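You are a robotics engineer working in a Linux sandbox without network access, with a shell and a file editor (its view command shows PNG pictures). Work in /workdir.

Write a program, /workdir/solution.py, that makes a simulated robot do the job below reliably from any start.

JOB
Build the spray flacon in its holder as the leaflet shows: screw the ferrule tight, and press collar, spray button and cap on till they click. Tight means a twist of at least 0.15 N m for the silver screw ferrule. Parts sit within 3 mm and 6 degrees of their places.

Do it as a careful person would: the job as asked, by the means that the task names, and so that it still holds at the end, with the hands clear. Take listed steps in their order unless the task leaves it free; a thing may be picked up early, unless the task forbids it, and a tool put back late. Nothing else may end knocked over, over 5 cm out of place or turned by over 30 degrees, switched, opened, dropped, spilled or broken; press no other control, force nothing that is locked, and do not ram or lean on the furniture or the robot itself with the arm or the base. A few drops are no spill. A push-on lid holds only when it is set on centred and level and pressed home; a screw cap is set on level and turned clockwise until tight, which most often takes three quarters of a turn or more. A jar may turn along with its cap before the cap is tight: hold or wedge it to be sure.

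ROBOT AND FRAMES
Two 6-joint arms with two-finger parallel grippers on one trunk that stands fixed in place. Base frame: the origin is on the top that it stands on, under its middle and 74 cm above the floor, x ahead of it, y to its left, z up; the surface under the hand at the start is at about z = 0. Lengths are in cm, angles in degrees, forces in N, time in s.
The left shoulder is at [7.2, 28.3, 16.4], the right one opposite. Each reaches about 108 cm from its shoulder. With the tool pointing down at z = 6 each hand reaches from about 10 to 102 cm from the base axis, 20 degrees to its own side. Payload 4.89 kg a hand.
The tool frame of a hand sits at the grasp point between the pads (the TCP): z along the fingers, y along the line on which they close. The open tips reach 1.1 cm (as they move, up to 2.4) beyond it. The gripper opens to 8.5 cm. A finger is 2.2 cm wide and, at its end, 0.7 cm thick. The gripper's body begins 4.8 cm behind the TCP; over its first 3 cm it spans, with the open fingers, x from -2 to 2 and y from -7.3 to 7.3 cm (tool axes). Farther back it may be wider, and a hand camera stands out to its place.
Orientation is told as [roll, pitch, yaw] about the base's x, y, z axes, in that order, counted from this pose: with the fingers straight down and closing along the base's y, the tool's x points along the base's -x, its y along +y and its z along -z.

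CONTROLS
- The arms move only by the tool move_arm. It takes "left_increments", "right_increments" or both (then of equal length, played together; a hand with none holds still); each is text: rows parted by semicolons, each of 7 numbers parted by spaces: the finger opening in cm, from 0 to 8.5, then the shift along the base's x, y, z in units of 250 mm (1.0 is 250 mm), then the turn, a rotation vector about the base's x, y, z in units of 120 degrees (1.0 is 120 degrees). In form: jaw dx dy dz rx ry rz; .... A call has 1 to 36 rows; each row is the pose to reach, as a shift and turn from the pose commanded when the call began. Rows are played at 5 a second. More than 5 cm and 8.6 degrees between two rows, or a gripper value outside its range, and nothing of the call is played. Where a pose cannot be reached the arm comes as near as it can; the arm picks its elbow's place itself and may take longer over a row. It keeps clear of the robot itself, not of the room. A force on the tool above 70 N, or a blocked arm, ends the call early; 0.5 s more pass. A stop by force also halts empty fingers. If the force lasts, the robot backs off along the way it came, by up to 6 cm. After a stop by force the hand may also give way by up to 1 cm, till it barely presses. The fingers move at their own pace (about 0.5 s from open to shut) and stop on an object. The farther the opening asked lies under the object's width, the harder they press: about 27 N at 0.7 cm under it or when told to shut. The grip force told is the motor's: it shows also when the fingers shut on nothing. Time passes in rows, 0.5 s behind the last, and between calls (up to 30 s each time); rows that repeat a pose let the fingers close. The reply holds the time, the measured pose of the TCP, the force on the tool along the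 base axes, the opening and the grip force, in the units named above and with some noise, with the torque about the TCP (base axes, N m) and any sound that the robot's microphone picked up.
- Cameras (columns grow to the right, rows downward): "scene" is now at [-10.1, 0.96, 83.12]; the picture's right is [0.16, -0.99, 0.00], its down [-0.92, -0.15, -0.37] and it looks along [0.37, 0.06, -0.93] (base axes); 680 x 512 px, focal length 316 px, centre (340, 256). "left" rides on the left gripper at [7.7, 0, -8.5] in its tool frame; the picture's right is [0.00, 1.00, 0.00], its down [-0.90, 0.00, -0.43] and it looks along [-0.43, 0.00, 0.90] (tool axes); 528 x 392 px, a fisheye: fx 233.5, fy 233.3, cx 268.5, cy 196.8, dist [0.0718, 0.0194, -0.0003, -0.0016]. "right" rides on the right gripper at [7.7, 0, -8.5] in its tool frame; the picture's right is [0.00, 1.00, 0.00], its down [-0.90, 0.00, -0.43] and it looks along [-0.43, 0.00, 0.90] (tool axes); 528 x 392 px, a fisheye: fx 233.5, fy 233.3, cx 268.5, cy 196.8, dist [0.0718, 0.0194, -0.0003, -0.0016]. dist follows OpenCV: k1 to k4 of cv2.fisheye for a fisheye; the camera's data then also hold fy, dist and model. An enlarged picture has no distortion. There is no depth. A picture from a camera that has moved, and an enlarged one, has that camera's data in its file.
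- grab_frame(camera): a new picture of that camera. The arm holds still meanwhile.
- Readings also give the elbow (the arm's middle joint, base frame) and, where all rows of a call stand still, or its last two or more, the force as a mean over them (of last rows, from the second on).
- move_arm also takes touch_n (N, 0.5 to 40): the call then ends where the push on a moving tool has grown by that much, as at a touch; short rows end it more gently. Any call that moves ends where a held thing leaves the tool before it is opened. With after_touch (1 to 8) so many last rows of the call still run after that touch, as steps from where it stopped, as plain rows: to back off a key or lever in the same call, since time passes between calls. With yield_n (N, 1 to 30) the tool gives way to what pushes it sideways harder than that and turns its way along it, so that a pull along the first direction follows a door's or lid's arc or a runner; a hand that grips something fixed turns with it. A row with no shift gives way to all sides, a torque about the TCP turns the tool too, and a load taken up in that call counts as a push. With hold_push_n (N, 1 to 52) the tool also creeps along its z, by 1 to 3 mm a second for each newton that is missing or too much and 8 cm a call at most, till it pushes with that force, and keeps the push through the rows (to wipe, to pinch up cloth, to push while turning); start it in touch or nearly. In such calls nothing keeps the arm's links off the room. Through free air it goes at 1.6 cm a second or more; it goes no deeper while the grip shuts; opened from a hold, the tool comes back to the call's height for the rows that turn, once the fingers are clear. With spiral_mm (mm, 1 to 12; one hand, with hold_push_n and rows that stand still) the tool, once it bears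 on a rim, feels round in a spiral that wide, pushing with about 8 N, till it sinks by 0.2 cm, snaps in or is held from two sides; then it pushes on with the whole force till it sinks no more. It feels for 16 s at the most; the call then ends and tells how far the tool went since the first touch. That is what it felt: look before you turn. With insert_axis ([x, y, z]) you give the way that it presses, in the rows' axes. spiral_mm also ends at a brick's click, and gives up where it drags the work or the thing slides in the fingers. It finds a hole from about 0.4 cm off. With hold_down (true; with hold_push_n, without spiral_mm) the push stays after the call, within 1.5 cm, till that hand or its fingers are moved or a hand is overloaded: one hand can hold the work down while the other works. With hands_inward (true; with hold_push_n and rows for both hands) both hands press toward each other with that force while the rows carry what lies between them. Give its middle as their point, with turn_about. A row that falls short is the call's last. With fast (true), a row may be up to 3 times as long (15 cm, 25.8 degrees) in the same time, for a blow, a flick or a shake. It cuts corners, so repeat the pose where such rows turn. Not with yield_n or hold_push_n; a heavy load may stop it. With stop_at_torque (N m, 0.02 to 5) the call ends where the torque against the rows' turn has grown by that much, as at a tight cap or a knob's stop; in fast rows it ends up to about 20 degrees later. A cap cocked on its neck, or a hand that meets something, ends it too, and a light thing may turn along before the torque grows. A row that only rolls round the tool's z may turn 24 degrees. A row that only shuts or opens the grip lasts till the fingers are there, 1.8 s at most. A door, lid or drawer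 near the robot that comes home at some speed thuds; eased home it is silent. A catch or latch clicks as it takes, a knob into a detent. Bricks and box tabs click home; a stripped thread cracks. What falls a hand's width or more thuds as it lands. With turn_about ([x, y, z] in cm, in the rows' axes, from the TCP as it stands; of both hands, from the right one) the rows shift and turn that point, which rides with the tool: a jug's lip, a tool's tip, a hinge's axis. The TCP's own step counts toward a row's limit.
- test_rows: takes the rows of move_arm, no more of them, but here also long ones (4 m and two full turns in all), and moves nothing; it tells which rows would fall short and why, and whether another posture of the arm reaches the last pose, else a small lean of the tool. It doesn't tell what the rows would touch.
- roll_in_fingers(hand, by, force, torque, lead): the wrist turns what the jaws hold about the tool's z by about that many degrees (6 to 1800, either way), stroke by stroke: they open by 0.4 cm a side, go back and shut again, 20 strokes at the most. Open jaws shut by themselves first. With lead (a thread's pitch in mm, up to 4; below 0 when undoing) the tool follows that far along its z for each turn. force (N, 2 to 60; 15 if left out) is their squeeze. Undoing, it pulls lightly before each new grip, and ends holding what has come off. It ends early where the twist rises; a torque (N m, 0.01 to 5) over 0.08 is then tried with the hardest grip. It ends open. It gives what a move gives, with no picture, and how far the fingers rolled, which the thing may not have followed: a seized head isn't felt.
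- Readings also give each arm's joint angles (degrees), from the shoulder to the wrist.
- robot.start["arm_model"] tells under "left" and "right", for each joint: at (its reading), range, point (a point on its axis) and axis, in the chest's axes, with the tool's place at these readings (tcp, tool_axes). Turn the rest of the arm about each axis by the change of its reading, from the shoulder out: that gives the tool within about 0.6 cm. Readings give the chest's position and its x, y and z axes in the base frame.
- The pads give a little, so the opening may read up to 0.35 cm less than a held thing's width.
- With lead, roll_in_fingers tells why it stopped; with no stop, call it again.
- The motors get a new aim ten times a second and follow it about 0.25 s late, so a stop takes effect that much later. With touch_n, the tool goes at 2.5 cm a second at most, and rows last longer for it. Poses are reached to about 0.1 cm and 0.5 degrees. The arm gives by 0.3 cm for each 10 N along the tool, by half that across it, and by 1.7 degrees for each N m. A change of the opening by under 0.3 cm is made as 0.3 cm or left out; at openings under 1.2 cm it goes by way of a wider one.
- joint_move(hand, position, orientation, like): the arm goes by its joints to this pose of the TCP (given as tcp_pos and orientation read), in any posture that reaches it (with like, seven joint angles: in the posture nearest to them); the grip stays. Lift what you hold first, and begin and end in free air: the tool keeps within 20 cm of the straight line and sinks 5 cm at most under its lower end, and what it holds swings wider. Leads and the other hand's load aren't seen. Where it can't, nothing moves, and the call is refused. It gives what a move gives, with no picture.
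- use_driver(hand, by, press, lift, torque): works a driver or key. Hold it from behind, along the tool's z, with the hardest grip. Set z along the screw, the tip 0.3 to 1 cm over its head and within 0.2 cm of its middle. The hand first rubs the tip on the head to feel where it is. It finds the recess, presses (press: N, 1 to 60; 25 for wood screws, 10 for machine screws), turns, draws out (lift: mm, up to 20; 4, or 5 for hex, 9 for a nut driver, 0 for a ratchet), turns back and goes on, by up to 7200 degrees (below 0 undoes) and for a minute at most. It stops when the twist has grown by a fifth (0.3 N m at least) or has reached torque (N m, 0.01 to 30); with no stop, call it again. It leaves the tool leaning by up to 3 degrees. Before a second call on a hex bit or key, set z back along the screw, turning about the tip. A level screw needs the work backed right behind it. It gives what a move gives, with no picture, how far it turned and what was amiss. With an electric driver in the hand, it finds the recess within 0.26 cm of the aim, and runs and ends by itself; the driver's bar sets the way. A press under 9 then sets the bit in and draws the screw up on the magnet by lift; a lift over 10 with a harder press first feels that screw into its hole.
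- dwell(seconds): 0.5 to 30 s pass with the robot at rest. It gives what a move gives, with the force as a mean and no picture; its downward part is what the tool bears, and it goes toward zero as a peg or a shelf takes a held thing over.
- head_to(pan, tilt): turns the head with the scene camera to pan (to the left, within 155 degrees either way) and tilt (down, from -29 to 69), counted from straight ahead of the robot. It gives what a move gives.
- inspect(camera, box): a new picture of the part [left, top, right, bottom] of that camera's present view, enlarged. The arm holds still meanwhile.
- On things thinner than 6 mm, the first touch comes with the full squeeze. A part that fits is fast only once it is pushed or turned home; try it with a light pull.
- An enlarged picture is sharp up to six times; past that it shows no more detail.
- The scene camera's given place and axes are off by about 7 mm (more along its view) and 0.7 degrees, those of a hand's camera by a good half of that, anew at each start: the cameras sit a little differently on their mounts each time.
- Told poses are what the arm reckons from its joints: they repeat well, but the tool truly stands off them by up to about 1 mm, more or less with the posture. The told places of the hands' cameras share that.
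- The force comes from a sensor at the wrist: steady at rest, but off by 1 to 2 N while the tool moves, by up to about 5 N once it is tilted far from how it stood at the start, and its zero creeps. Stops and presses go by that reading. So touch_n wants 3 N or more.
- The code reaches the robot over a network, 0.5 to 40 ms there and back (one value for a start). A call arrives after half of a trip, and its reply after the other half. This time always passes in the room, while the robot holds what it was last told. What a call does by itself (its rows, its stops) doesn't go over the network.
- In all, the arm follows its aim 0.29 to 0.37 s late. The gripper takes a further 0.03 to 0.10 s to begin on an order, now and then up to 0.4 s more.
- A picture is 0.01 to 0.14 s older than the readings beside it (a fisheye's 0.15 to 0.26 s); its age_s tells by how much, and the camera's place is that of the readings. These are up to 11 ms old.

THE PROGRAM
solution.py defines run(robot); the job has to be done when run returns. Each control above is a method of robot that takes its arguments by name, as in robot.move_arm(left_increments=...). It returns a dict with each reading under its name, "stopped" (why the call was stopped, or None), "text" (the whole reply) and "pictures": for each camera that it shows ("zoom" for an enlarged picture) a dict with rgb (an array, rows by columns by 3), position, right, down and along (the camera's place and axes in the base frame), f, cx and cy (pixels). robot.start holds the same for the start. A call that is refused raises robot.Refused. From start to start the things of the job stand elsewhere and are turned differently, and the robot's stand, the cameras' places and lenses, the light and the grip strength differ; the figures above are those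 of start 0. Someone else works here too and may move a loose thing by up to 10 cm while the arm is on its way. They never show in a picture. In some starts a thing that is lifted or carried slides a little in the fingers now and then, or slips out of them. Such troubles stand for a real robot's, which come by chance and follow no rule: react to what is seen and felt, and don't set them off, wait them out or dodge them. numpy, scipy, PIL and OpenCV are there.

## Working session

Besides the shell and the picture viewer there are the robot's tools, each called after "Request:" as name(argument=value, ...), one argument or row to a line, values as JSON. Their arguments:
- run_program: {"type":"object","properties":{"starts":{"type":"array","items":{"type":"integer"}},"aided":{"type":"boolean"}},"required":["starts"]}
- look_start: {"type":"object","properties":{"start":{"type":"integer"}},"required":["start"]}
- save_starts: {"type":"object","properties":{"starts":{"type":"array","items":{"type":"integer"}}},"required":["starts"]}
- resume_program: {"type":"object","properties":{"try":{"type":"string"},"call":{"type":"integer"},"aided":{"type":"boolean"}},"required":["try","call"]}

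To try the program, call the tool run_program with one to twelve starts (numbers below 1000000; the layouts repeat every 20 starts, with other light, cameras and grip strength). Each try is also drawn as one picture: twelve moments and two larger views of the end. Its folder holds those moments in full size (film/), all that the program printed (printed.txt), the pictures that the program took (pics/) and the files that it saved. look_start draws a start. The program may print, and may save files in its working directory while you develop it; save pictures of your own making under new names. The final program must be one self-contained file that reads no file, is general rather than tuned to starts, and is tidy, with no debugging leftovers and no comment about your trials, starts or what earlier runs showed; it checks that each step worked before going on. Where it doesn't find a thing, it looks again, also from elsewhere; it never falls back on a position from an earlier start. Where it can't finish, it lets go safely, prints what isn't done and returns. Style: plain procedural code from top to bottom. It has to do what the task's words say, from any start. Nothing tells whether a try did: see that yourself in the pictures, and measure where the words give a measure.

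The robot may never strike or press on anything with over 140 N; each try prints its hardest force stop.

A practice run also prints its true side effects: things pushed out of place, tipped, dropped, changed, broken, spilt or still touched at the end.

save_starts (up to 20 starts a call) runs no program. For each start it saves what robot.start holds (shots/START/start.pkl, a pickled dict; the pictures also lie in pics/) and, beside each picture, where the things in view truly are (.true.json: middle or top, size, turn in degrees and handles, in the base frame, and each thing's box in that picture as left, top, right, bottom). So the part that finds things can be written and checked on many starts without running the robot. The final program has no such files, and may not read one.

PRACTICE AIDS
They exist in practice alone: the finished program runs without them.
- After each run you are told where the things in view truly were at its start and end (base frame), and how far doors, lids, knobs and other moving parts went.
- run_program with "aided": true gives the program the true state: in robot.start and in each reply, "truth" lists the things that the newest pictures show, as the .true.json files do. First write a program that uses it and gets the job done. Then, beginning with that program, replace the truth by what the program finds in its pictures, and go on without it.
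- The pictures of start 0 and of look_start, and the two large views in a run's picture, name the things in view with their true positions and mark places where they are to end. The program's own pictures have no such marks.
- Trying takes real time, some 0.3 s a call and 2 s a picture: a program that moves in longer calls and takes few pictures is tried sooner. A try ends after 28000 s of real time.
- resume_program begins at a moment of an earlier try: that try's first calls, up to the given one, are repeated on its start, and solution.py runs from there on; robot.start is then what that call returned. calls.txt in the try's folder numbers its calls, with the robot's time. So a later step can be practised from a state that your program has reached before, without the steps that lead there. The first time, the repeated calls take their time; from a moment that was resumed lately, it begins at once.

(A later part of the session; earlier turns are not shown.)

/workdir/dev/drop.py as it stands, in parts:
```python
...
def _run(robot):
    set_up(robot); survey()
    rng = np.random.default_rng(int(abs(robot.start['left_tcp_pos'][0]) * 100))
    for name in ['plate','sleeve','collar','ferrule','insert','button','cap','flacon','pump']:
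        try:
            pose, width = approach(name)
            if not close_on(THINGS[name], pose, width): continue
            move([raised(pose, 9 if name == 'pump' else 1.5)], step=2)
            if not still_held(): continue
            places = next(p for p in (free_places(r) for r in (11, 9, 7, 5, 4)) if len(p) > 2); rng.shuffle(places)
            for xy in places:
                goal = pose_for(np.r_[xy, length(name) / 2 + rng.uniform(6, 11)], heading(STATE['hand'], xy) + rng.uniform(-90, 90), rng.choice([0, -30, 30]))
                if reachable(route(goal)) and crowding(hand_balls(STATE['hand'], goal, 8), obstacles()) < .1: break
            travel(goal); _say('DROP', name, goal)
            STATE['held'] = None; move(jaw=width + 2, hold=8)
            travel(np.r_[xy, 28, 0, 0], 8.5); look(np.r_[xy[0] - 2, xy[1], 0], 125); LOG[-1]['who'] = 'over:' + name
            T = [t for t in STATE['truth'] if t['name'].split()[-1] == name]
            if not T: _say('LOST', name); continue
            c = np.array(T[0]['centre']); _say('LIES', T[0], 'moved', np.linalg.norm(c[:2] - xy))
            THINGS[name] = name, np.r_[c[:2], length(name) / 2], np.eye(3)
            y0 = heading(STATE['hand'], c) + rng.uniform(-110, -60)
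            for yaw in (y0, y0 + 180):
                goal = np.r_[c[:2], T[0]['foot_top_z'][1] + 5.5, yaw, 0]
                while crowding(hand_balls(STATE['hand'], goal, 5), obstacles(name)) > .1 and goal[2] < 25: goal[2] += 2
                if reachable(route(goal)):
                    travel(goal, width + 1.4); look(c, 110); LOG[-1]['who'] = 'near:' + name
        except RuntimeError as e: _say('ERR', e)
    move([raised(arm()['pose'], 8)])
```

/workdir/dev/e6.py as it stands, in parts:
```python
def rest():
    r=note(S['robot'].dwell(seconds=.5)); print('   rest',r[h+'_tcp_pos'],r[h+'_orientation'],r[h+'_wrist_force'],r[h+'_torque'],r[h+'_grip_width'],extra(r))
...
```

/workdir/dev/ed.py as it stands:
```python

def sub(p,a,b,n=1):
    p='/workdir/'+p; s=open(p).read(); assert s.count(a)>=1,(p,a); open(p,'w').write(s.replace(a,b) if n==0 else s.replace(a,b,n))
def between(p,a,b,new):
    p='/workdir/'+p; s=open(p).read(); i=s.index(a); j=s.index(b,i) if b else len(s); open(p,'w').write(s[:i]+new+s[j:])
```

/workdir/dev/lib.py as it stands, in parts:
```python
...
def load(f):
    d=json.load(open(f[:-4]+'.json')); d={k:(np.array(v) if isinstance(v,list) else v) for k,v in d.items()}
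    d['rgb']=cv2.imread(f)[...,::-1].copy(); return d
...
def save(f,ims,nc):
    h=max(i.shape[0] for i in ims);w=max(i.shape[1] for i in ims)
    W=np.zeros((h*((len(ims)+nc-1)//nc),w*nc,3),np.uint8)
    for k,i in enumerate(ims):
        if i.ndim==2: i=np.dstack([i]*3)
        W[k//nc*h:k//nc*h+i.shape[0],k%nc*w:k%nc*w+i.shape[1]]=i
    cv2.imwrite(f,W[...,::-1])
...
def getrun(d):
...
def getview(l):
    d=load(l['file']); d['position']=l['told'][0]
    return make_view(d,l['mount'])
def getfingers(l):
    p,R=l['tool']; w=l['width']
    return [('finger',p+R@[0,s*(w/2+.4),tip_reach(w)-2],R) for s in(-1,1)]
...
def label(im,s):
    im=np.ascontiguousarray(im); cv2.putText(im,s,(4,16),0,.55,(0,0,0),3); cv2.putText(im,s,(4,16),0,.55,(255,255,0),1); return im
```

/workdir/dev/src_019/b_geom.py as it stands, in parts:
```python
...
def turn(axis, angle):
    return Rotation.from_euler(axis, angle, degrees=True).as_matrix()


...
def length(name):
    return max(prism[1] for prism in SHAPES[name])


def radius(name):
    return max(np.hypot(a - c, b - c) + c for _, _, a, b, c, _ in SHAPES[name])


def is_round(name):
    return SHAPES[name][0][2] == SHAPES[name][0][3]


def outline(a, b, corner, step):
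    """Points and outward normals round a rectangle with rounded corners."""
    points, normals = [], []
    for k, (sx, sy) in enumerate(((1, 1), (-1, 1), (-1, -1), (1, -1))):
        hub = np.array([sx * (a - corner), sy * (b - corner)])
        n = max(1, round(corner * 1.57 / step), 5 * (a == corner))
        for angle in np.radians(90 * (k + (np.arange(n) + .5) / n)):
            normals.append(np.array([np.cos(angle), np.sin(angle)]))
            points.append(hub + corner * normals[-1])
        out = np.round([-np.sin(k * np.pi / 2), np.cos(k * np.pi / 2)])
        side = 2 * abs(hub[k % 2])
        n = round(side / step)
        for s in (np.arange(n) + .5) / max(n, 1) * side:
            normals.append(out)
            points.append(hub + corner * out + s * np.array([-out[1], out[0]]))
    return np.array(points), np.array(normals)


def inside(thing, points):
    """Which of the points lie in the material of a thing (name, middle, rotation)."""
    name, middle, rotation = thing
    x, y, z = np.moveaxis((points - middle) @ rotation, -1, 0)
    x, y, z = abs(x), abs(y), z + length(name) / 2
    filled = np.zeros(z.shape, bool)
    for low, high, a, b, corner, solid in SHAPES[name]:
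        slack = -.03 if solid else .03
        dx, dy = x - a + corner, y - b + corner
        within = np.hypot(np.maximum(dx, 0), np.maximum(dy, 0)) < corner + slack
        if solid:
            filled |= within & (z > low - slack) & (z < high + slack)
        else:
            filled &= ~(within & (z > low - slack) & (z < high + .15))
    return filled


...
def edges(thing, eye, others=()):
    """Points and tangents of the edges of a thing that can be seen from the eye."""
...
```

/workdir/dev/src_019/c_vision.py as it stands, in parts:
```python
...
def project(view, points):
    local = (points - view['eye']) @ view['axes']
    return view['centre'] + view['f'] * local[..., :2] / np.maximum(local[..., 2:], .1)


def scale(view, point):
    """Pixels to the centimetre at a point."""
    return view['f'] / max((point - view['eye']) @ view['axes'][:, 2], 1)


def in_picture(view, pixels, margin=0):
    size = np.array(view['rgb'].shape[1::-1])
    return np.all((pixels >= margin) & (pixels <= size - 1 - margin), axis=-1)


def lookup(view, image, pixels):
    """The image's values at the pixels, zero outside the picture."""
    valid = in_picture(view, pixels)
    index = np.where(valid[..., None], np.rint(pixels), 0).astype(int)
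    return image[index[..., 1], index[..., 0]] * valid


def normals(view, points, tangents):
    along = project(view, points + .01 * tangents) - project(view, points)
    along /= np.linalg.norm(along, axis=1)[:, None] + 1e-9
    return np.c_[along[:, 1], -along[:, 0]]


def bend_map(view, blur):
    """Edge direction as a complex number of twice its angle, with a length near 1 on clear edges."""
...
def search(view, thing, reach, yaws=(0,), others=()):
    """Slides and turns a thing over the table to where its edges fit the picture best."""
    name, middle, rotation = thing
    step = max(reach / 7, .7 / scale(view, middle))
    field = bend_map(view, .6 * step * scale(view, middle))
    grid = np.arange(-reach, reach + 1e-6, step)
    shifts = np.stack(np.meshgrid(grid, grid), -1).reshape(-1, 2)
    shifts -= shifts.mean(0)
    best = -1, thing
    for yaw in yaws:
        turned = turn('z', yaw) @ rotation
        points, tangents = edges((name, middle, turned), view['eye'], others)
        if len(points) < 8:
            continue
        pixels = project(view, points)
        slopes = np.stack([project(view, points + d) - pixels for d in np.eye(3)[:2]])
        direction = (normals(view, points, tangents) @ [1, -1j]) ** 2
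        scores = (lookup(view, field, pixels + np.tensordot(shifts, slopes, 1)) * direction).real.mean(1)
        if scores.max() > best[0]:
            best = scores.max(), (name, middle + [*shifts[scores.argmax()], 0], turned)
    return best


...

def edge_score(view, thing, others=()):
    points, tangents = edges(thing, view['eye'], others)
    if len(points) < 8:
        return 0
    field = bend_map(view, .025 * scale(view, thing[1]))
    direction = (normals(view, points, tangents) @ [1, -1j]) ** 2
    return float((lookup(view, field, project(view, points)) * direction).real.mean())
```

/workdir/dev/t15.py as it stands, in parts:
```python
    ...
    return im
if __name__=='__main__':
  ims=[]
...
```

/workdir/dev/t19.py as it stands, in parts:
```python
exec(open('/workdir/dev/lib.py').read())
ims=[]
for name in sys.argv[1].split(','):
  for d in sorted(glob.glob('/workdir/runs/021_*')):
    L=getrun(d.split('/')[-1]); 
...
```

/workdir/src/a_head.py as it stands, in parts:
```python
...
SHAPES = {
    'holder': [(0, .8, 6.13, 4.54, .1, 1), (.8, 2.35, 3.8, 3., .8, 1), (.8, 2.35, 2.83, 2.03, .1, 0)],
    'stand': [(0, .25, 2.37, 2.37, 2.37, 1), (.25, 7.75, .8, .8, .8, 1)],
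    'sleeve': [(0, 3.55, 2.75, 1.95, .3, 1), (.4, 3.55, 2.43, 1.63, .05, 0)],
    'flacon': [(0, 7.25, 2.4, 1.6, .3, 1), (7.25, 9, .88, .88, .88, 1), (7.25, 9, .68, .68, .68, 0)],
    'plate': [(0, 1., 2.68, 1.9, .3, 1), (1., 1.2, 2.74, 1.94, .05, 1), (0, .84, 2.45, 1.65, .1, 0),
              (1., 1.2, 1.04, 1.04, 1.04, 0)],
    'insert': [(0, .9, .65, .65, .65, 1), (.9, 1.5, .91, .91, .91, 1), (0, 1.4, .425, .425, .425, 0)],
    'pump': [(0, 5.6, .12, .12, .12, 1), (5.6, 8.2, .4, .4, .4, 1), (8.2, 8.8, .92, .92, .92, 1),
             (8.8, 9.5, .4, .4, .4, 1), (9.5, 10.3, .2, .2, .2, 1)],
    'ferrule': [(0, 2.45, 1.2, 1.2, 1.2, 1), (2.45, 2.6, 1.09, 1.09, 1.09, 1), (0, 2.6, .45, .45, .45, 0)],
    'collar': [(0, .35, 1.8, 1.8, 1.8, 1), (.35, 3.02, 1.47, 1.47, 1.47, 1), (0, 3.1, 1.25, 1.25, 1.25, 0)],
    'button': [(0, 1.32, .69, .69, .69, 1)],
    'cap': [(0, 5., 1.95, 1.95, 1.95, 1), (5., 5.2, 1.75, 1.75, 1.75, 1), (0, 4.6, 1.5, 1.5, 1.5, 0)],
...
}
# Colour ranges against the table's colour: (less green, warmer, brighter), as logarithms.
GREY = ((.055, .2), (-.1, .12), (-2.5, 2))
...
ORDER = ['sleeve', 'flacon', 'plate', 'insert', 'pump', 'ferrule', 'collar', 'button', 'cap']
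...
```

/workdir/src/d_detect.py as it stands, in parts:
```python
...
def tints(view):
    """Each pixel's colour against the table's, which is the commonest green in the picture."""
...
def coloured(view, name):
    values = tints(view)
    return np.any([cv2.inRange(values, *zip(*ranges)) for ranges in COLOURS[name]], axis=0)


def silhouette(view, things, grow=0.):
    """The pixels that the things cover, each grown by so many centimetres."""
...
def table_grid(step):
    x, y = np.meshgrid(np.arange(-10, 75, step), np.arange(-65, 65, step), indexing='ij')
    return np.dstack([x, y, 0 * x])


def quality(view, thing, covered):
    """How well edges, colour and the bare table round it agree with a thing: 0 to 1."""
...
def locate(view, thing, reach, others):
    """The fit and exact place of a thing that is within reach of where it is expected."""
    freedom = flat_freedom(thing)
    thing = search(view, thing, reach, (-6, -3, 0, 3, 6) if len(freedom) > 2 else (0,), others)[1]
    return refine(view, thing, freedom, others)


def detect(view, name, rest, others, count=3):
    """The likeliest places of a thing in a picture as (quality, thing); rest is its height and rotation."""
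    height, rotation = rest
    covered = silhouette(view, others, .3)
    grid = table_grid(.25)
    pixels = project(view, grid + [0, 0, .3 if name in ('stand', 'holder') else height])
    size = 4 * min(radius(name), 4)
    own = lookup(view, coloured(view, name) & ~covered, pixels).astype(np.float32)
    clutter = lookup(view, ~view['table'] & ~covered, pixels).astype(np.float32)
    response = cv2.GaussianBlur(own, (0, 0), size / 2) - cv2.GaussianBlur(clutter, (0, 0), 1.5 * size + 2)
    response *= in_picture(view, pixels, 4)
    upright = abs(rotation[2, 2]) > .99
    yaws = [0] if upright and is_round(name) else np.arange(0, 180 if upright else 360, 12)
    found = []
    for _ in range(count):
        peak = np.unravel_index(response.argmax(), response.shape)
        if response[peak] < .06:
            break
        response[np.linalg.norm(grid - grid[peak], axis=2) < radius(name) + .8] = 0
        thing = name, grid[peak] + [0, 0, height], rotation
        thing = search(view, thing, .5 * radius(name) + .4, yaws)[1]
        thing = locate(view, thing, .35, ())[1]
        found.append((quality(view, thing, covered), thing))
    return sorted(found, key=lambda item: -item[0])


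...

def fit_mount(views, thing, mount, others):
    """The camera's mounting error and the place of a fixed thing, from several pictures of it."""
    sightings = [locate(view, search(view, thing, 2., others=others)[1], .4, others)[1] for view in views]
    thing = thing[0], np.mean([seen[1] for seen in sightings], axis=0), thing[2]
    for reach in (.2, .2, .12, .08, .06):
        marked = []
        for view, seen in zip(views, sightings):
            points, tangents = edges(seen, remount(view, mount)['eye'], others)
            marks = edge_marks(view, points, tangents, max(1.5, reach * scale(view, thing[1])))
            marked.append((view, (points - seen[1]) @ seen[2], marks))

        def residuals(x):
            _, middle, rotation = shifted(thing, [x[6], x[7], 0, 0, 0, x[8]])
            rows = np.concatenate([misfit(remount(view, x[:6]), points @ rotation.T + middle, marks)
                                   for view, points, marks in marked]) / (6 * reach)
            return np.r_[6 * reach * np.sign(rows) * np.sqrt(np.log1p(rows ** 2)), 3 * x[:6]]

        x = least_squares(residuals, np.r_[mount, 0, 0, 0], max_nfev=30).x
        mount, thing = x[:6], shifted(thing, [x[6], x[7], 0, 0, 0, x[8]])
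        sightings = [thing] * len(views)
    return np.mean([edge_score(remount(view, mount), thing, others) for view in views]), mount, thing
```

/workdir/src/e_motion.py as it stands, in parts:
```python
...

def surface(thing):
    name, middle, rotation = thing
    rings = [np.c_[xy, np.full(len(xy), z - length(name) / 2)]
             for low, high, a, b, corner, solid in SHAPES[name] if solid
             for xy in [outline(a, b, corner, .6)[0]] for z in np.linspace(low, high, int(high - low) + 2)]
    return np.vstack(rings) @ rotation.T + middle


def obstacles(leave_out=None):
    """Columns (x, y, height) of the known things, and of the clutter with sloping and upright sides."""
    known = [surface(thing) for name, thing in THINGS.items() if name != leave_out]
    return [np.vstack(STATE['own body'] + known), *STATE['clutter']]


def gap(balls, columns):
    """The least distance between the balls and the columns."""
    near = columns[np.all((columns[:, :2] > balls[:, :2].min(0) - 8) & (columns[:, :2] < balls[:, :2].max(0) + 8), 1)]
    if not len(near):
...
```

View /workdir/pics/t19.png

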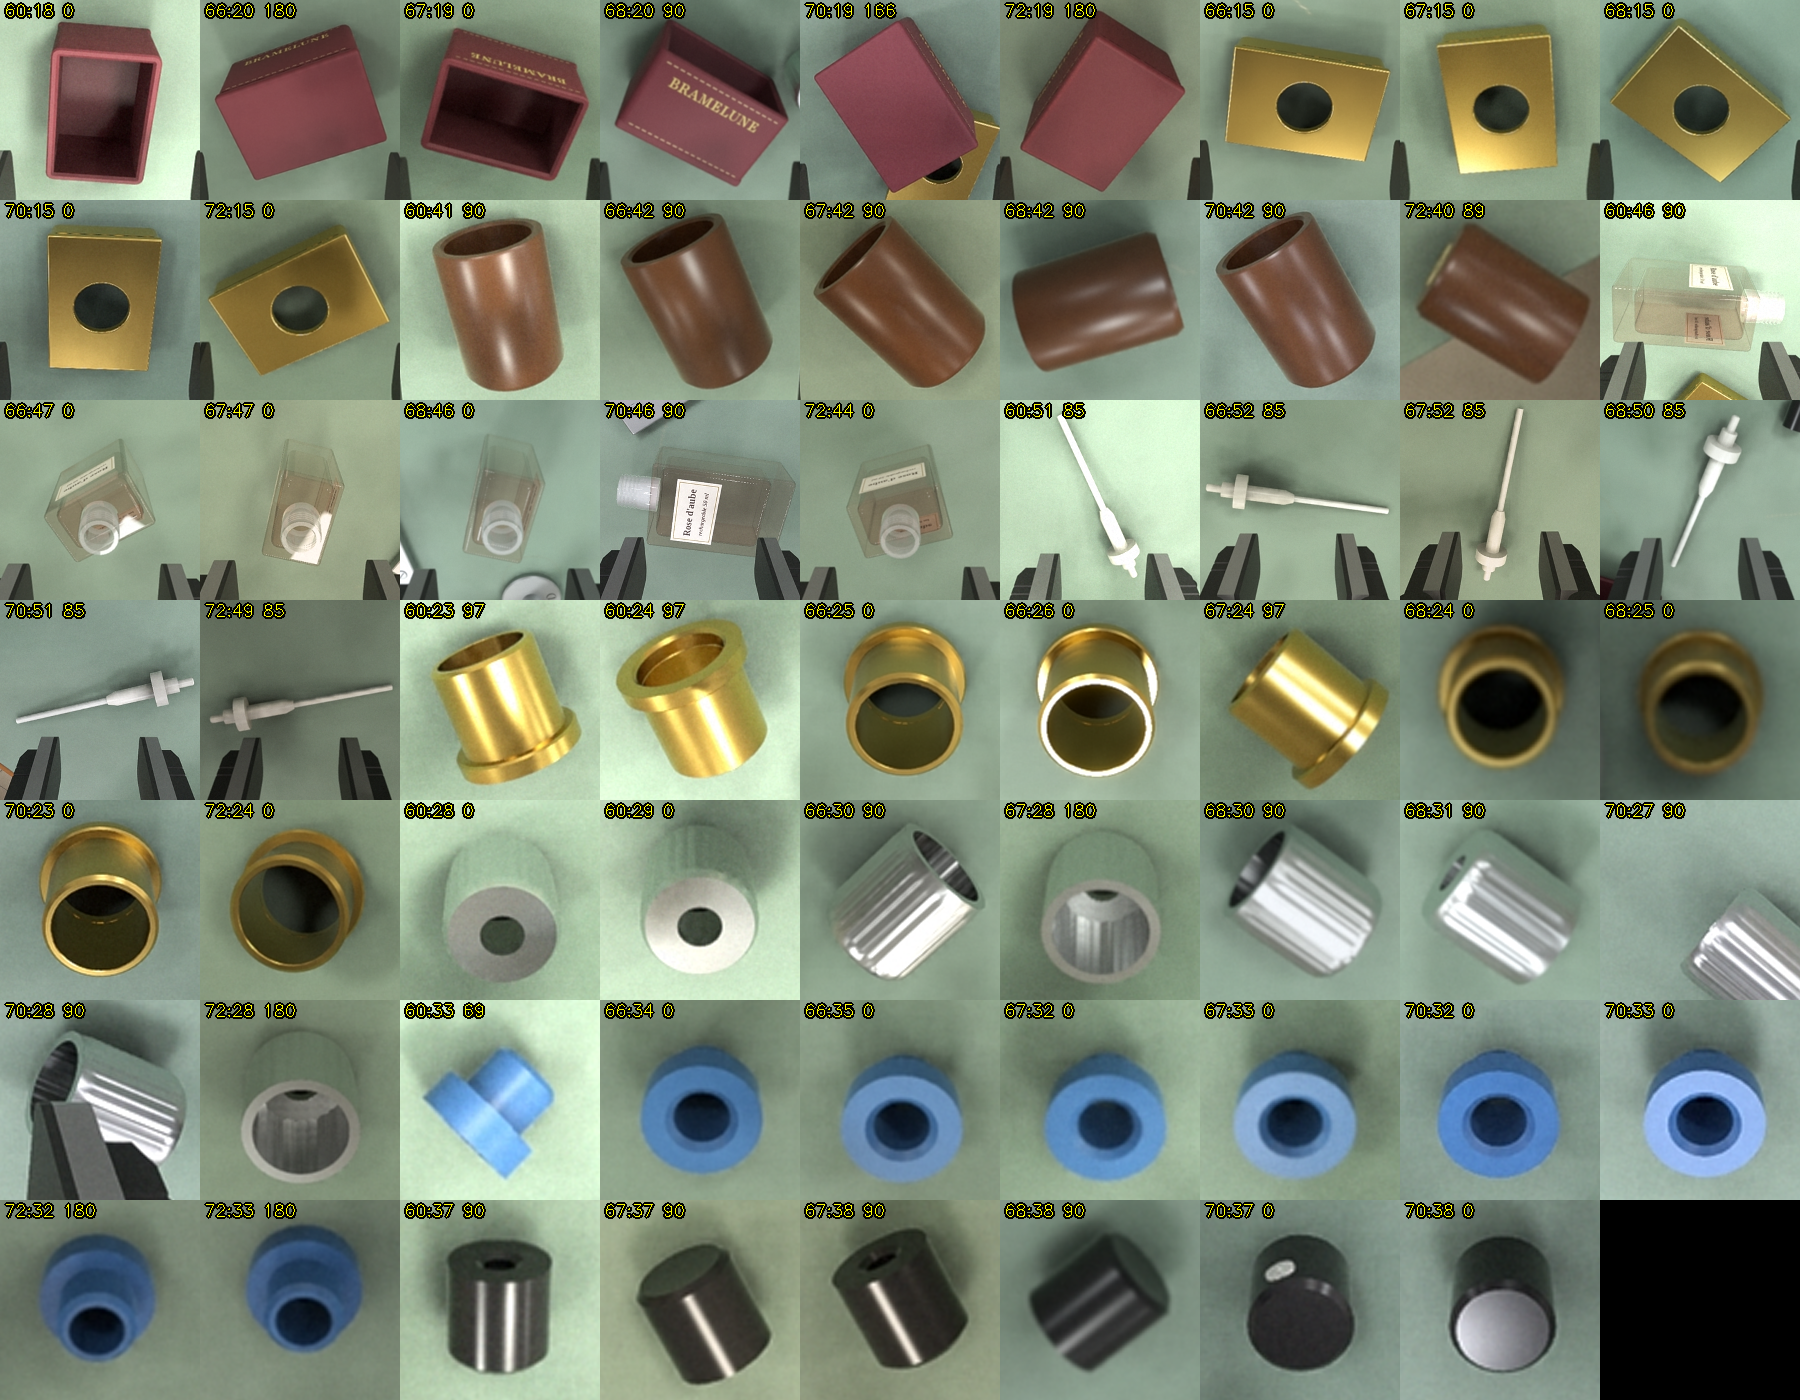

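```bash
cd /workdir && cat > /tmp/e4.py <<'E'
exec(open('dev/ed.py').read())
H='src/a_head.py'; G='src/b_geom.py'; V='src/c_vision.py'; D='src/d_detect.py'
sub(H,"(0, 1.4, .425, .425, .425, 0)]","(0, 1.5, .425, .425, .425, 0)]")
sub(H,"(0, 2.6, .45, .45, .45, 0)],","(0, 2.6, .45, .45, .45, 0),\n                (0, 2.25, .98, .98, .98, 0)],")
sub(H,"'button': [(0, 1.32, .69, .69, .69, 1)],","'button': [(0, 1.32, .69, .69, .69, 1), (0, .7, .27, .27, .27, 0)],")
sub(H,"# Colour ranges","# The tilt at which a part lies when it has fallen over, where that is not 90 degrees.\nLYING = {'insert': 69, 'pump': 85, 'collar': 97}\n# Colour ranges")
sub(G,'''def outline(''','''def bulk(name):
    """The middle of a thing's volume, from the middle of its height."""
    heights, volumes = zip(*[((low + high) / 2, (high - low) * a * b) for low, high, a, b, _, solid in SHAPES[name] if solid])
    return np.array([0, 0, np.average(heights, weights=volumes) - length(name) / 2])


def outline(''')
between('src/e_motion.py','def surface(','def obstacles','')
sub(G,'''def inside(''','''def surface(thing):
    name, middle, rotation = thing
    rings = [np.c_[xy, np.full(len(xy), z - length(name) / 2)]
             for low, high, a, b, corner, solid in SHAPES[name] if solid
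             for xy in [outline(a, b, corner, .6)[0]] for z in np.linspace(low, high, int(high - low) + 2)]
    return np.vstack(rings) @ rotation.T + middle


def rests(name):
    """The ways in which a thing can rest on the table, as things at the origin, the usual one first."""
    lying = turn('y', -LYING.get(name, 90))
    ways = [np.eye(3), turn('x', 180), lying] + [lying @ turn('z', 90)] * (not is_round(name))
    ways = {'holder': ways[:1], 'stand': ways[:1], 'pump': ways[2:], 'flacon': ways[:1] + ways[2:], 'cap': ways[::-1]}.get(name, ways)
    return [(name, np.array([0, 0, -surface((name, np.zeros(3), way))[:, 2].min()]), way) for way in ways]


def inside(''')
sub(V,'''        turned = turn('z', yaw) @ rotation
        points, tangents = edges((name, middle, turned), view['eye'], others)
''','''        turned = turn('z', yaw) @ rotation
        middle = thing[1] + (rotation - turned) @ bulk(name)
        points, tangents = edges((name, middle, turned), view['eye'], others)
''')
between(V,'def edge_score',None,'''def edge_support(view, thing, others=()):
    """For each visible point of a thing's edges, how clearly the picture has such an edge there."""
    points, tangents = edges(thing, view['eye'], others)
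    if len(points) < 8:
        return np.zeros(1)
    field = bend_map(view, .025 * scale(view, thing[1]))
    direction = (normals(view, points, tangents) @ [1, -1j]) ** 2
    return (lookup(view, field, project(view, points)) * direction).real


def edge_score(view, thing, others=()):
    return float(edge_support(view, thing, others).mean())
''')
between(D,'def detect(','def fit_mount','''def try_rest(view, rest, point, reach, others):
    """Fits a thing resting in a certain way, turned anyhow, to what the picture shows at a point."""
    name, middle, rotation = rest
    hub = rotation @ bulk(name)
    ray = point - view['eye']
    middle = view['eye'] + ray * ((middle + hub - view['eye'])[2] / ray[2]) - hub
    standing = abs(rotation[2, 2]) > .99
    yaws = [0] if standing and is_round(name) else np.arange(0, 180 if standing else 360, 6 if name == 'pump' else 12)
    return locate(view, search(view, (name, middle, rotation), reach, yaws, others)[1], .35, others)[1]


def detect(view, rest, others, count=3):
    """The likeliest places in a picture of a thing that rests in a certain way, as (quality, thing)."""
    name = rest[0]
    covered = silhouette(view, others, .3)
    grid = table_grid(.25) + [0, 0, .3 if name in ('stand', 'holder') else rest[1][2]]
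    pixels = project(view, grid)
    size = 4 * min(radius(name), 4)
    own = lookup(view, coloured(view, name) & ~covered, pixels).astype(np.float32)
    clutter = lookup(view, ~view['table'] & ~covered, pixels).astype(np.float32)
    response = cv2.GaussianBlur(own, (0, 0), size / 2) - cv2.GaussianBlur(clutter, (0, 0), 1.5 * size + 2)
    response *= in_picture(view, pixels, 4)
    found = []
    for _ in range(count):
        peak = np.unravel_index(response.argmax(), response.shape)
        if response[peak] < .06:
            break
        response[np.linalg.norm(grid - grid[peak], axis=2) < radius(name) + .8] = 0
        point = np.r_[grid[peak][:2], (rest[1] + rest[2] @ bulk(name))[2]]
        thing = try_rest(view, rest, point, .5 * radius(name) + .4, ())
        found.append((quality(view, thing, covered), thing))
    return sorted(found, key=lambda item: -item[0])


def evidence(view, thing, others):
    """What speaks for a thing in a picture: edges found count for it, edges missed against it."""
    return float((edge_support(view, thing, others) - .3).sum()) / 100


''')
E
python /tmp/e4.py; cat > dev/t20.py <<'E'
exec(open('/workdir/dev/lib.py').read())
from multiprocessing import Pool
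def tilt(t): return int(round(np.degrees(np.arccos(np.clip(t[2][2,2],-1,1)))))
def cases():
    out=[]
    for d in sorted(glob.glob('/workdir/runs/021_*')):
        L=getrun(d.split('/')[-1])
        for i,l in enumerate(L):
            if l['who'].startswith('near:'): name=l['who'][5:]
            elif l['who']=='approach': name=min((n for n in l['things'] if n in ORDER),key=lambda n:np.linalg.norm(l['things'][n][1][:2]-l['tool'][0][:2]))
            else: continue
            t=[x for x in l['truth'] or [] if x['name'].split()[-1]==name]
            if t and not(name=='pump' and t[0]['tilt']<30): out.append((d[-2:],i,name,l,t[0]))
    out.append(('51',25,'plate',getrun('020_start51')[25],dict(centre=[31.9,7.3,1.6],tilt=160)))
    return out
def work(c):
    d,i,name,l,t=c; v=getview(l); oth=getfingers(l); t0=time.time()
    p=np.array(t['centre'])+[.2,-.2,0]; res=[]
    for r in rests(name):
        th=try_rest(v,r,p,{'pump':3,'flacon':1.5}.get(name,.5*radius(name)+.3),oth)
        res.append((evidence(v,th,oth),edge_score(v,th,oth),th))
        if abs(r[2][2,2])<.9:
            th=locate(v,(name,th[1],turn('z',180)@th[2]),.4,oth)[1]; res.append((evidence(v,th,oth),edge_score(v,th,oth),th))
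    res.sort(key=lambda r:-r[0]); b=res[0][2]
    ok=abs(tilt(b)-t['tilt'])<25 and np.linalg.norm(b[1]-t['centre'])<.6
    return name,t['tilt'],ok,res[0][0]-res[1][0],'%s:%d %s true %d %s err %.2f | '%(d,i,name,t['tilt'],'ok' if ok else 'BAD',np.linalg.norm(b[1]-t['centre']))+' '.join('%d:%.2f/%.2f'%(tilt(r[2]),r[0],r[1]) for r in res[:4]),time.time()-t0
if __name__=='__main__':
    C=[c for c in cases() if len(sys.argv)<2 or c[2] in sys.argv[1].split(',')]
    R=Pool(4).map(work,C)
    for n in ORDER:
        for tl in sorted({r[1] for r in R if r[0]==n}):
            G=[r for r in R if r[0]==n and r[1]==tl]; print(n,tl,'%d/%d'%(sum(r[2] for r in G),len(G)),'min margin %.2f'%min(r[3] for r in G),'t %.1f'%max(r[5] for r in G))
            for r in G:
                if not r[2] or r[3]<.1: print('     ',r[4])
E
nproc; OMP_NUM_THREADS=1 python dev/t20.py
```

```text
2
sleeve 0 10/10 min margin 0.29 t 2.4
sleeve 90 1/1 min margin 0.17 t 2.0
sleeve 166 0/1 min margin 0.07 t 1.7
      70:19 sleeve true 166 BAD err 0.50 | 90:0.19/0.43 90:0.12/0.43 90:0.10/0.38 180:0.07/0.38
sleeve 180 4/4 min margin 0.09 t 2.5
      66:20 sleeve true 180 ok err 0.10 | 180:0.41/0.70 90:0.31/0.51 90:0.28/0.59 0:0.25/0.46
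      72:19 sleeve true 180 ok err 0.07 | 180:0.47/0.84 90:0.38/0.58 0:0.29/0.49 90:0.23/0.56
      72:20 sleeve true 180 ok err 0.14 | 180:0.48/0.85 90:0.39/0.58 0:0.30/0.50 90:0.23/0.56
flacon 0 13/13 min margin 0.11 t 2.1
flacon 90 4/4 min margin 0.02 t 2.5
      60:47 flacon true 90 ok err 0.13 | 90:0.06/0.36 90:-0.03/0.27 90:-0.08/0.22 0:-0.13/0.22
      70:46 flacon true 90 ok err 0.12 | 90:0.10/0.40 90:0.02/0.32 90:-0.08/0.22 90:-0.10/0.20
      70:47 flacon true 90 ok err 0.21 | 90:0.02/0.32 90:0.01/0.31 90:-0.06/0.24 90:-0.10/0.19
plate 0 13/13 min margin 0.44 t 3.5
plate 160 0/1 min margin 0.03 t 1.3
      51:25 plate true 160 BAD err 1.05 | 0:0.47/0.61 180:0.44/0.51 90:0.13/0.38 90:0.01/0.31
insert 0 12/12 min margin 0.37 t 1.4
insert 69 1/1 min margin 0.69 t 1.2
insert 180 2/2 min margin 0.39 t 1.0
pump 85 3/7 min margin 0.09 t 2.4
      60:51 pump true 85 BAD err 3.52 | 85:-0.65/0.13 85:-0.93/0.01
      66:52 pump true 85 BAD err 3.74 | 85:-0.35/0.16 85:-0.45/0.13
      66:53 pump true 85 BAD err 6.04 | 85:-0.08/0.26 85:-0.32/0.13
      67:52 pump true 85 BAD err 3.47 | 85:-0.08/0.28 85:-0.95/-0.00
ferrule 0 9/9 min margin 0.46 t 1.7
ferrule 90 4/5 min margin 0.00 t 1.5
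      68:31 ferrule true 90 ok err 0.37 | 90:-0.09/0.26 90:-0.17/0.22 0:-0.19/0.22 180:-0.21/0.20
      70:27 ferrule true 90 BAD err 1.72 | 90:-0.09/0.26 90:-0.09/0.26 180:-0.28/0.17 0:-0.33/0.17
      70:28 ferrule true 90 ok err 0.58 | 90:0.11/0.36 90:0.06/0.33 180:-0.13/0.22 0:-0.25/0.17
ferrule 180 1/2 min margin 0.00 t 1.6
      67:28 ferrule true 180 BAD err 0.16 | 0:0.57/0.56 180:0.57/0.58 90:0.27/0.42 90:0.18/0.37
collar 0 12/12 min margin 0.43 t 1.4
collar 97 3/3 min margin 0.19 t 1.6
button 0 8/8 min margin 0.05 t 1.0
      66:36 button true 0 ok err 0.10 | 0:0.55/0.79 90:0.49/0.66 180:0.44/0.61 90:0.32/0.58
      68:35 button true 0 ok err 0.05 | 0:0.57/0.81 180:0.48/0.63 90:0.30/0.56 90:0.22/0.46
      70:34 button true 0 ok err 0.11 | 0:0.64/0.87 180:0.55/0.68 90:0.50/0.66 90:0.46/0.63
      72:34 button true 0 ok err 0.08 | 0:0.65/0.88 180:0.56/0.69 90:0.35/0.61 90:0.27/0.50
button 90 4/4 min margin 0.01 t 1.0
      60:37 button true 90 ok err 0.06 | 90:0.56/0.71 90:0.55/0.79 0:0.32/0.59 180:0.16/0.41
      67:37 button true 90 ok err 0.20 | 90:0.50/0.75 90:0.45/0.63 0:0.18/0.46 180:0.12/0.38
      67:38 button true 90 ok err 0.04 | 90:0.56/0.71 90:0.54/0.78 0:0.19/0.47 180:0.11/0.38
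      68:38 button true 90 ok err 0.03 | 90:0.45/0.63 90:0.40/0.65 0:0.20/0.48 180:0.10/0.37
cap 89 1/1 min margin 0.24 t 1.0
cap 90 14/14 min margin 0.03 t 1.6
      60:42 cap true 90 ok err 0.10 | 90:0.57/0.61 90:0.48/0.56 0:-0.12/0.24 180:-0.21/0.18
      66:43 cap true 90 ok err 0.24 | 90:0.44/0.54 90:0.41/0.53 0:-0.17/0.21 180:-0.22/0.17
      67:43 cap true 90 ok err 0.05 | 90:0.44/0.55 90:0.41/0.52 0:-0.09/0.26 180:-0.14/0.22
```

```bash
cd /workdir && cat > dev/t21.py <<'E'
exec(open('/workdir/dev/t20.py').read().split("def work")[0])
def fit(c):
    d,i,name,l,t=c; v=getview(l); oth=getfingers(l); p=np.array(t['centre'])+[.2,-.2,0]; res=[]
    for r in rests(name):
        th=try_rest(v,r,p,{'flacon':1.5}.get(name,.5*radius(name)+.3),oth); res.append(th)
        if abs(r[2][2,2])<.9: res.append(locate(v,(name,th[1],turn('z',180)@th[2]),.4,oth)[1])
    out=[]
    soft=cv2.GaussianBlur(v['root'],(0,0),1.); gx,gy=cv2.Sobel(soft,cv2.CV_32F,1,0)/8,cv2.Sobel(soft,cv2.CV_32F,0,1)/8
    tints(v)
    for th in res:
        pts,tan=edges(th,v['eye'],oth); px=project(v,pts); n=normals(v,pts,tan)
        X,Y=lookup(v,gx[...,0],px)[:,None]*0+np.stack([lookup(v,gx[...,k],px) for k in range(3)],1),np.stack([lookup(v,gy[...,k],px) for k in range(3)],1)
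        a=((X*n[:,:1]+Y*n[:,1:])**2).sum(1); b=((X*n[:,1:]-Y*n[:,:1])**2).sum(1)
        D=np.linalg.norm(px[:,None]-px,axis=2); sp=radius(name)/9*scale(v,th[1]); w=1/np.exp(-(D/sp)**2).sum(1)
        body=silhouette(v,[th]); out.append((th,a,b,w,(body&~v['table']).sum()/scale(v,th[1])**2,(body&v['table']).sum()/scale(v,th[1])**2))
    return d,i,name,t,out
if __name__=='__main__':
    C=[c for c in cases() if c[2]!='pump' and (c[0],c[1]) not in(('70',27),)]
    pickle.dump(Pool(2).map(fit,C),open('/workdir/dev/fits.pkl','wb'))
E
OMP_NUM_THREADS=1 python dev/t21.py; cat > dev/t22.py <<'E'
exec(open('/workdir/dev/t20.py').read().split("def cases")[0])
R=pickle.load(open('/workdir/dev/fits.pkl','rb'))
def test(k,c,useW,reg,verbose=False):
    M={}
    for d,i,name,t,out in R:
        sc=[((((a-b)/(a+b+k*k)-c)*(w if useW else .5)).sum()/40+reg*(on-off)/radius(name)**2,tilt(th)) for th,a,b,w,on,off in out]
        good=max(s for s,tl in sc if abs(tl-t['tilt'])<25); bad=max(s for s,tl in sc if abs(tl-t['tilt'])>=25)
        M.setdefault((name,t['tilt']),[]).append(good-bad)
    return M
for k in (.15,.3,.6):
  for c in (.15,.3):
    for useW in (0,1):
      for reg in (0,.1):
        M=test(k,c,useW,reg); worst=sorted((min(v),n) for n,v in M.items() if n[1] not in(160,166))[:4]
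        print(k,c,useW,reg,' '.join('%s%d:%.2f'%(n[0][:4],n[1],m) for m,n in worst),'|',' '.join('%.2f'%M[n][0] for n in(('plate',160),('sleeve',166))))
E
python dev/t22.py
```

```text
0.15 0.15 0 0 ferr180:-0.13 slee180:-0.02 butt0:0.01 ferr90:0.03 | 0.07 -0.21
0.15 0.15 0 0.1 ferr180:-0.14 slee180:-0.00 butt0:0.04 flac90:0.15 | 0.06 -0.24
0.15 0.15 1 0 butt0:0.04 slee90:0.08 ferr90:0.11 ferr0:0.12 | -0.04 0.01
0.15 0.15 1 0.1 butt0:0.04 slee90:0.07 flac90:0.09 ferr0:0.14 | -0.04 -0.02
0.15 0.3 0 0 ferr180:-0.10 butt0:0.05 slee180:0.07 ferr90:0.09 | -0.04 -0.13
0.15 0.3 0 0.1 ferr180:-0.11 slee180:0.09 butt0:0.10 ferr90:0.21 | -0.05 -0.16
0.15 0.3 1 0 butt0:0.09 slee90:0.10 slee0:0.14 ferr0:0.17 | -0.07 -0.03
0.15 0.3 1 0.1 butt0:0.09 slee90:0.09 flac90:0.13 slee0:0.14 | -0.07 -0.06
0.3 0.15 0 0 ferr180:-0.03 flac0:0.02 slee180:0.03 butt0:0.04 | 0.03 -0.13
0.3 0.15 0 0.1 ferr180:-0.04 butt0:0.04 slee180:0.05 flac90:0.07 | 0.03 -0.17
0.3 0.15 1 0 butt0:0.03 flac90:0.11 flac0:0.13 slee90:0.16 | -0.04 -0.01
0.3 0.15 1 0.1 flac90:0.02 butt0:0.03 flac0:0.13 slee90:0.15 | -0.04 -0.05
0.3 0.3 0 0 ferr180:0.00 flac0:0.04 butt0:0.09 slee180:0.12 | -0.07 -0.06
0.3 0.3 0 0.1 ferr180:-0.01 butt0:0.10 flac0:0.11 slee180:0.14 | -0.08 -0.09
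0.3 0.3 1 0 butt0:0.09 slee0:0.10 flac0:0.12 flac90:0.15 | -0.06 -0.06
0.3 0.3 1 0.1 flac90:0.05 butt0:0.09 slee0:0.10 flac0:0.12 | -0.07 -0.09
0.6 0.15 0 0 flac0:-0.03 ferr180:0.03 butt0:0.04 slee180:0.04 | 0.01 -0.03
0.6 0.15 0 0.1 ferr180:0.02 flac0:0.03 butt0:0.04 flac90:0.05 | 0.00 -0.06
0.6 0.15 1 0 flac0:0.02 butt0:0.04 flac90:0.05 slee0:0.10 | -0.03 -0.04
0.6 0.15 1 0.1 flac90:-0.02 flac0:0.02 butt0:0.04 slee0:0.10 | -0.04 -0.07
0.6 0.3 0 0 flac0:-0.01 ferr180:0.07 ferr90:0.09 butt0:0.10 | -0.10 -0.03
0.6 0.3 0 0.1 ferr180:0.06 flac0:0.06 butt0:0.10 slee180:0.13 | -0.11 -0.06
0.6 0.3 1 0 flac0:0.01 slee0:0.04 butt0:0.09 flac90:0.09 | -0.06 -0.08
0.6 0.3 1 0.1 flac0:0.01 flac90:0.02 slee0:0.05 ferr180:0.09 | -0.06 -0.11
```

```bash
cd /workdir && cat > /tmp/e5.py <<'E'
exec(open('dev/ed.py').read())
V='src/c_vision.py'; D='src/d_detect.py'
between(V,'def edge_support',None,'''def edge_support(view, thing, others):
    """The pixels of a thing's visible edges, and how clearly the picture has such an edge at each."""
    points, tangents = edges(thing, view['eye'], others)
    if len(points) < 8:
        return np.zeros((1, 2)), np.zeros(1)
    field = bend_map(view, .025 * scale(view, thing[1]))
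    direction = (normals(view, points, tangents) @ [1, -1j]) ** 2
    return project(view, points), (lookup(view, field, project(view, points)) * direction).real


def edge_score(view, thing, others=()):
    return float(edge_support(view, thing, others)[1].mean())
''')
sub(D,'''    return float((edge_support(view, thing, others) - .3).sum()) / 100
''','''    pixels, support = edge_support(view, thing, others)
    apart = np.linalg.norm(pixels[:, None] - pixels, axis=2) / (radius(thing[0]) / 9 * scale(view, thing[1]))
    return float(((support - .3) / np.exp(-apart ** 2).sum(1)).sum()) / 40
''')
E
python /tmp/e5.py; cat > dev/t23.py <<'E'
exec(open('/workdir/dev/t20.py').read().split("def cases")[0])
def work(c):
    d,i,name,l,t=c; v=getview(l); t0=time.time()
    oth=[x for n,x in l['things'].items() if n!=name]
    F=sorted([f for r in rests(name) for f in detect(v,r,oth)],key=lambda f:-f[0])
    near=lambda th:np.linalg.norm(th[1][:2]-t['centre'][:2])<(1.2 if name=='pump' else 1.+radius(name)/2)
    good=[f for f in F if near(f[1])]; bad=[f for f in F if not near(f[1])]
    s='%s:%d %s %d: '%(d,i,name,t['tilt'])+('%.2f t%d e%.1f'%(good[0][0],tilt(good[0][1]),np.linalg.norm(good[0][1][1][:2]-t['centre'][:2])) if good else 'none')+(' false %.2f'%bad[0][0] if bad else '')
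    return name,s+' %.0fs'%(time.time()-t0)
C=[]
for d in sorted(glob.glob('/workdir/runs/021_*')):
    for i,l in enumerate(getrun(d.split('/')[-1])):
        if l['who'].startswith('over:'):
            name=l['who'][5:]; t=[x for x in l['truth'] if x['name'].split()[-1]==name]
            if t and (len(sys.argv)<2 or name in sys.argv[1]): C.append((d[-2:],i,name,l,t[0]))
R=Pool(2).map(work,C)
for n in ORDER:
    if any(r[0]==n for r in R): print(n,' | '.join(r[1].replace(n+' ','') for r in R if r[0]==n))
E
OMP_NUM_THREADS=1 python dev/t23.py
```

```text
sleeve 60:17 0: 0.93 t180 e0.1 false 0.10 2s | 66:19 180: 0.85 t180 e0.0 2s | 67:18 0: 0.87 t180 e0.2 2s | 68:19 90: 0.83 t90 e0.1 false 0.11 2s | 70:18 166: 0.60 t180 e0.4 false 0.01 1s | 72:18 180: 0.91 t180 e0.2 false 0.15 2s
flacon 60:45 90: none false 0.11 2s | 66:46 0: 0.67 t0 e0.1 false 0.28 2s | 67:46 0: 0.64 t0 e0.1 false 0.41 2s | 68:45 0: 0.65 t0 e0.2 false 0.37 2s | 70:45 90: 0.38 t90 e1.3 false 0.10 2s | 72:43 0: 0.60 t0 e0.0 false 0.33 2s
plate 60:14 0: none false 0.07 2s | 66:14 0: 0.93 t0 e0.1 false 0.00 3s | 67:14 0: 0.93 t0 e0.1 false 0.17 3s | 68:14 0: 0.93 t0 e0.0 false 0.12 3s | 70:14 0: 0.92 t0 e0.0 2s | 72:14 0: 0.90 t0 e0.1 false 0.41 3s
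insert 60:32 69: 0.71 t69 e0.1 1s | 66:33 0: 0.89 t0 e0.1 1s | 67:31 0: 0.87 t0 e0.1 false 0.01 1s | 68:34 180: 0.60 t0 e0.2 false 0.16 1s | 70:31 0: 0.91 t0 e0.0 1s | 72:31 180: 0.73 t0 e0.2 1s
pump 60:50 85: 0.46 t85 e0.0 false 0.12 2s | 66:51 85: 0.48 t85 e0.0 false 0.22 2s | 67:51 85: 0.48 t85 e0.1 false 0.04 2s | 68:49 85: 0.48 t85 e0.0 false 0.25 2s | 70:50 85: 0.50 t85 e0.1 false 0.13 2s | 72:48 85: 0.52 t85 e0.2 false 0.08 2s
ferrule 60:27 0: none false 0.14 1s | 66:29 90: 0.44 t90 e0.8 false 0.26 1s | 67:27 180: 0.77 t180 e0.0 false 0.48 1s | 68:29 90: 0.58 t90 e0.4 false 0.27 1s | 70:26 90: 0.52 t90 e0.5 false 0.31 2s | 72:27 180: 0.65 t0 e0.2 false 0.53 1s
collar 60:22 97: 0.50 t97 e0.0 1s | 66:24 0: 0.81 t0 e0.1 1s | 67:23 97: 0.56 t97 e0.0 false 0.00 1s | 68:23 0: 0.81 t0 e0.1 false 0.04 1s | 70:22 0: 0.80 t0 e0.0 1s | 72:23 0: 0.80 t0 e0.1 1s
button 60:36 90: none false 0.39 1s | 66:38 90: 0.66 t0 e0.3 false 0.46 1s | 67:36 90: 0.53 t0 e0.2 false 0.45 1s | 68:37 90: 0.48 t0 e0.2 false 0.69 1s | 70:36 0: none false 0.61 1s | 72:36 90: 0.69 t90 e0.1 false 0.39 1s
cap 60:40 90: 0.63 t90 e0.1 1s | 66:41 90: 0.78 t90 e0.1 1s | 67:41 90: 0.48 t90 e0.3 false 0.19 1s | 68:41 90: 0.59 t90 e0.1 false 0.16 1s | 70:41 90: 0.66 t90 e0.1 false 0.32 1s | 72:39 89: 0.42 t90 e0.2 false 0.32 1s
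```

```bash
cd /workdir && cat > dev/t24.py <<'E'
exec(open('/workdir/dev/t20.py').read().split("def cases")[0])
ims=[]
for a in sys.argv[1:]:
    run,i,name=a.split(':'); l=getrun(run)[int(i)]; v=getview(l); tints(v)
    oth=[x for n,x in l['things'].items() if n!=name]
    im=v['rgb'].copy()
    for f in [f for r in rests(name) for f in detect(v,r,oth)]:
        if f[0]>.3: cv2.circle(im,tuple(project(v,f[1][1]).astype(int)),18,(255,0,0),1)
    m=np.dstack([coloured(v,name),v['table'],silhouette(v,oth,.3)]).astype(np.uint8)*200
    ims+=[label(cv2.resize(im,(450,450)),a),cv2.resize(m,(450,450))]
save('/workdir/pics/t24.png',ims,4)
E
python dev/t24.py 021_start60:14:plate 021_start60:36:button 021_start70:36:button 021_start68:37:button
```

```text
(no output)
```

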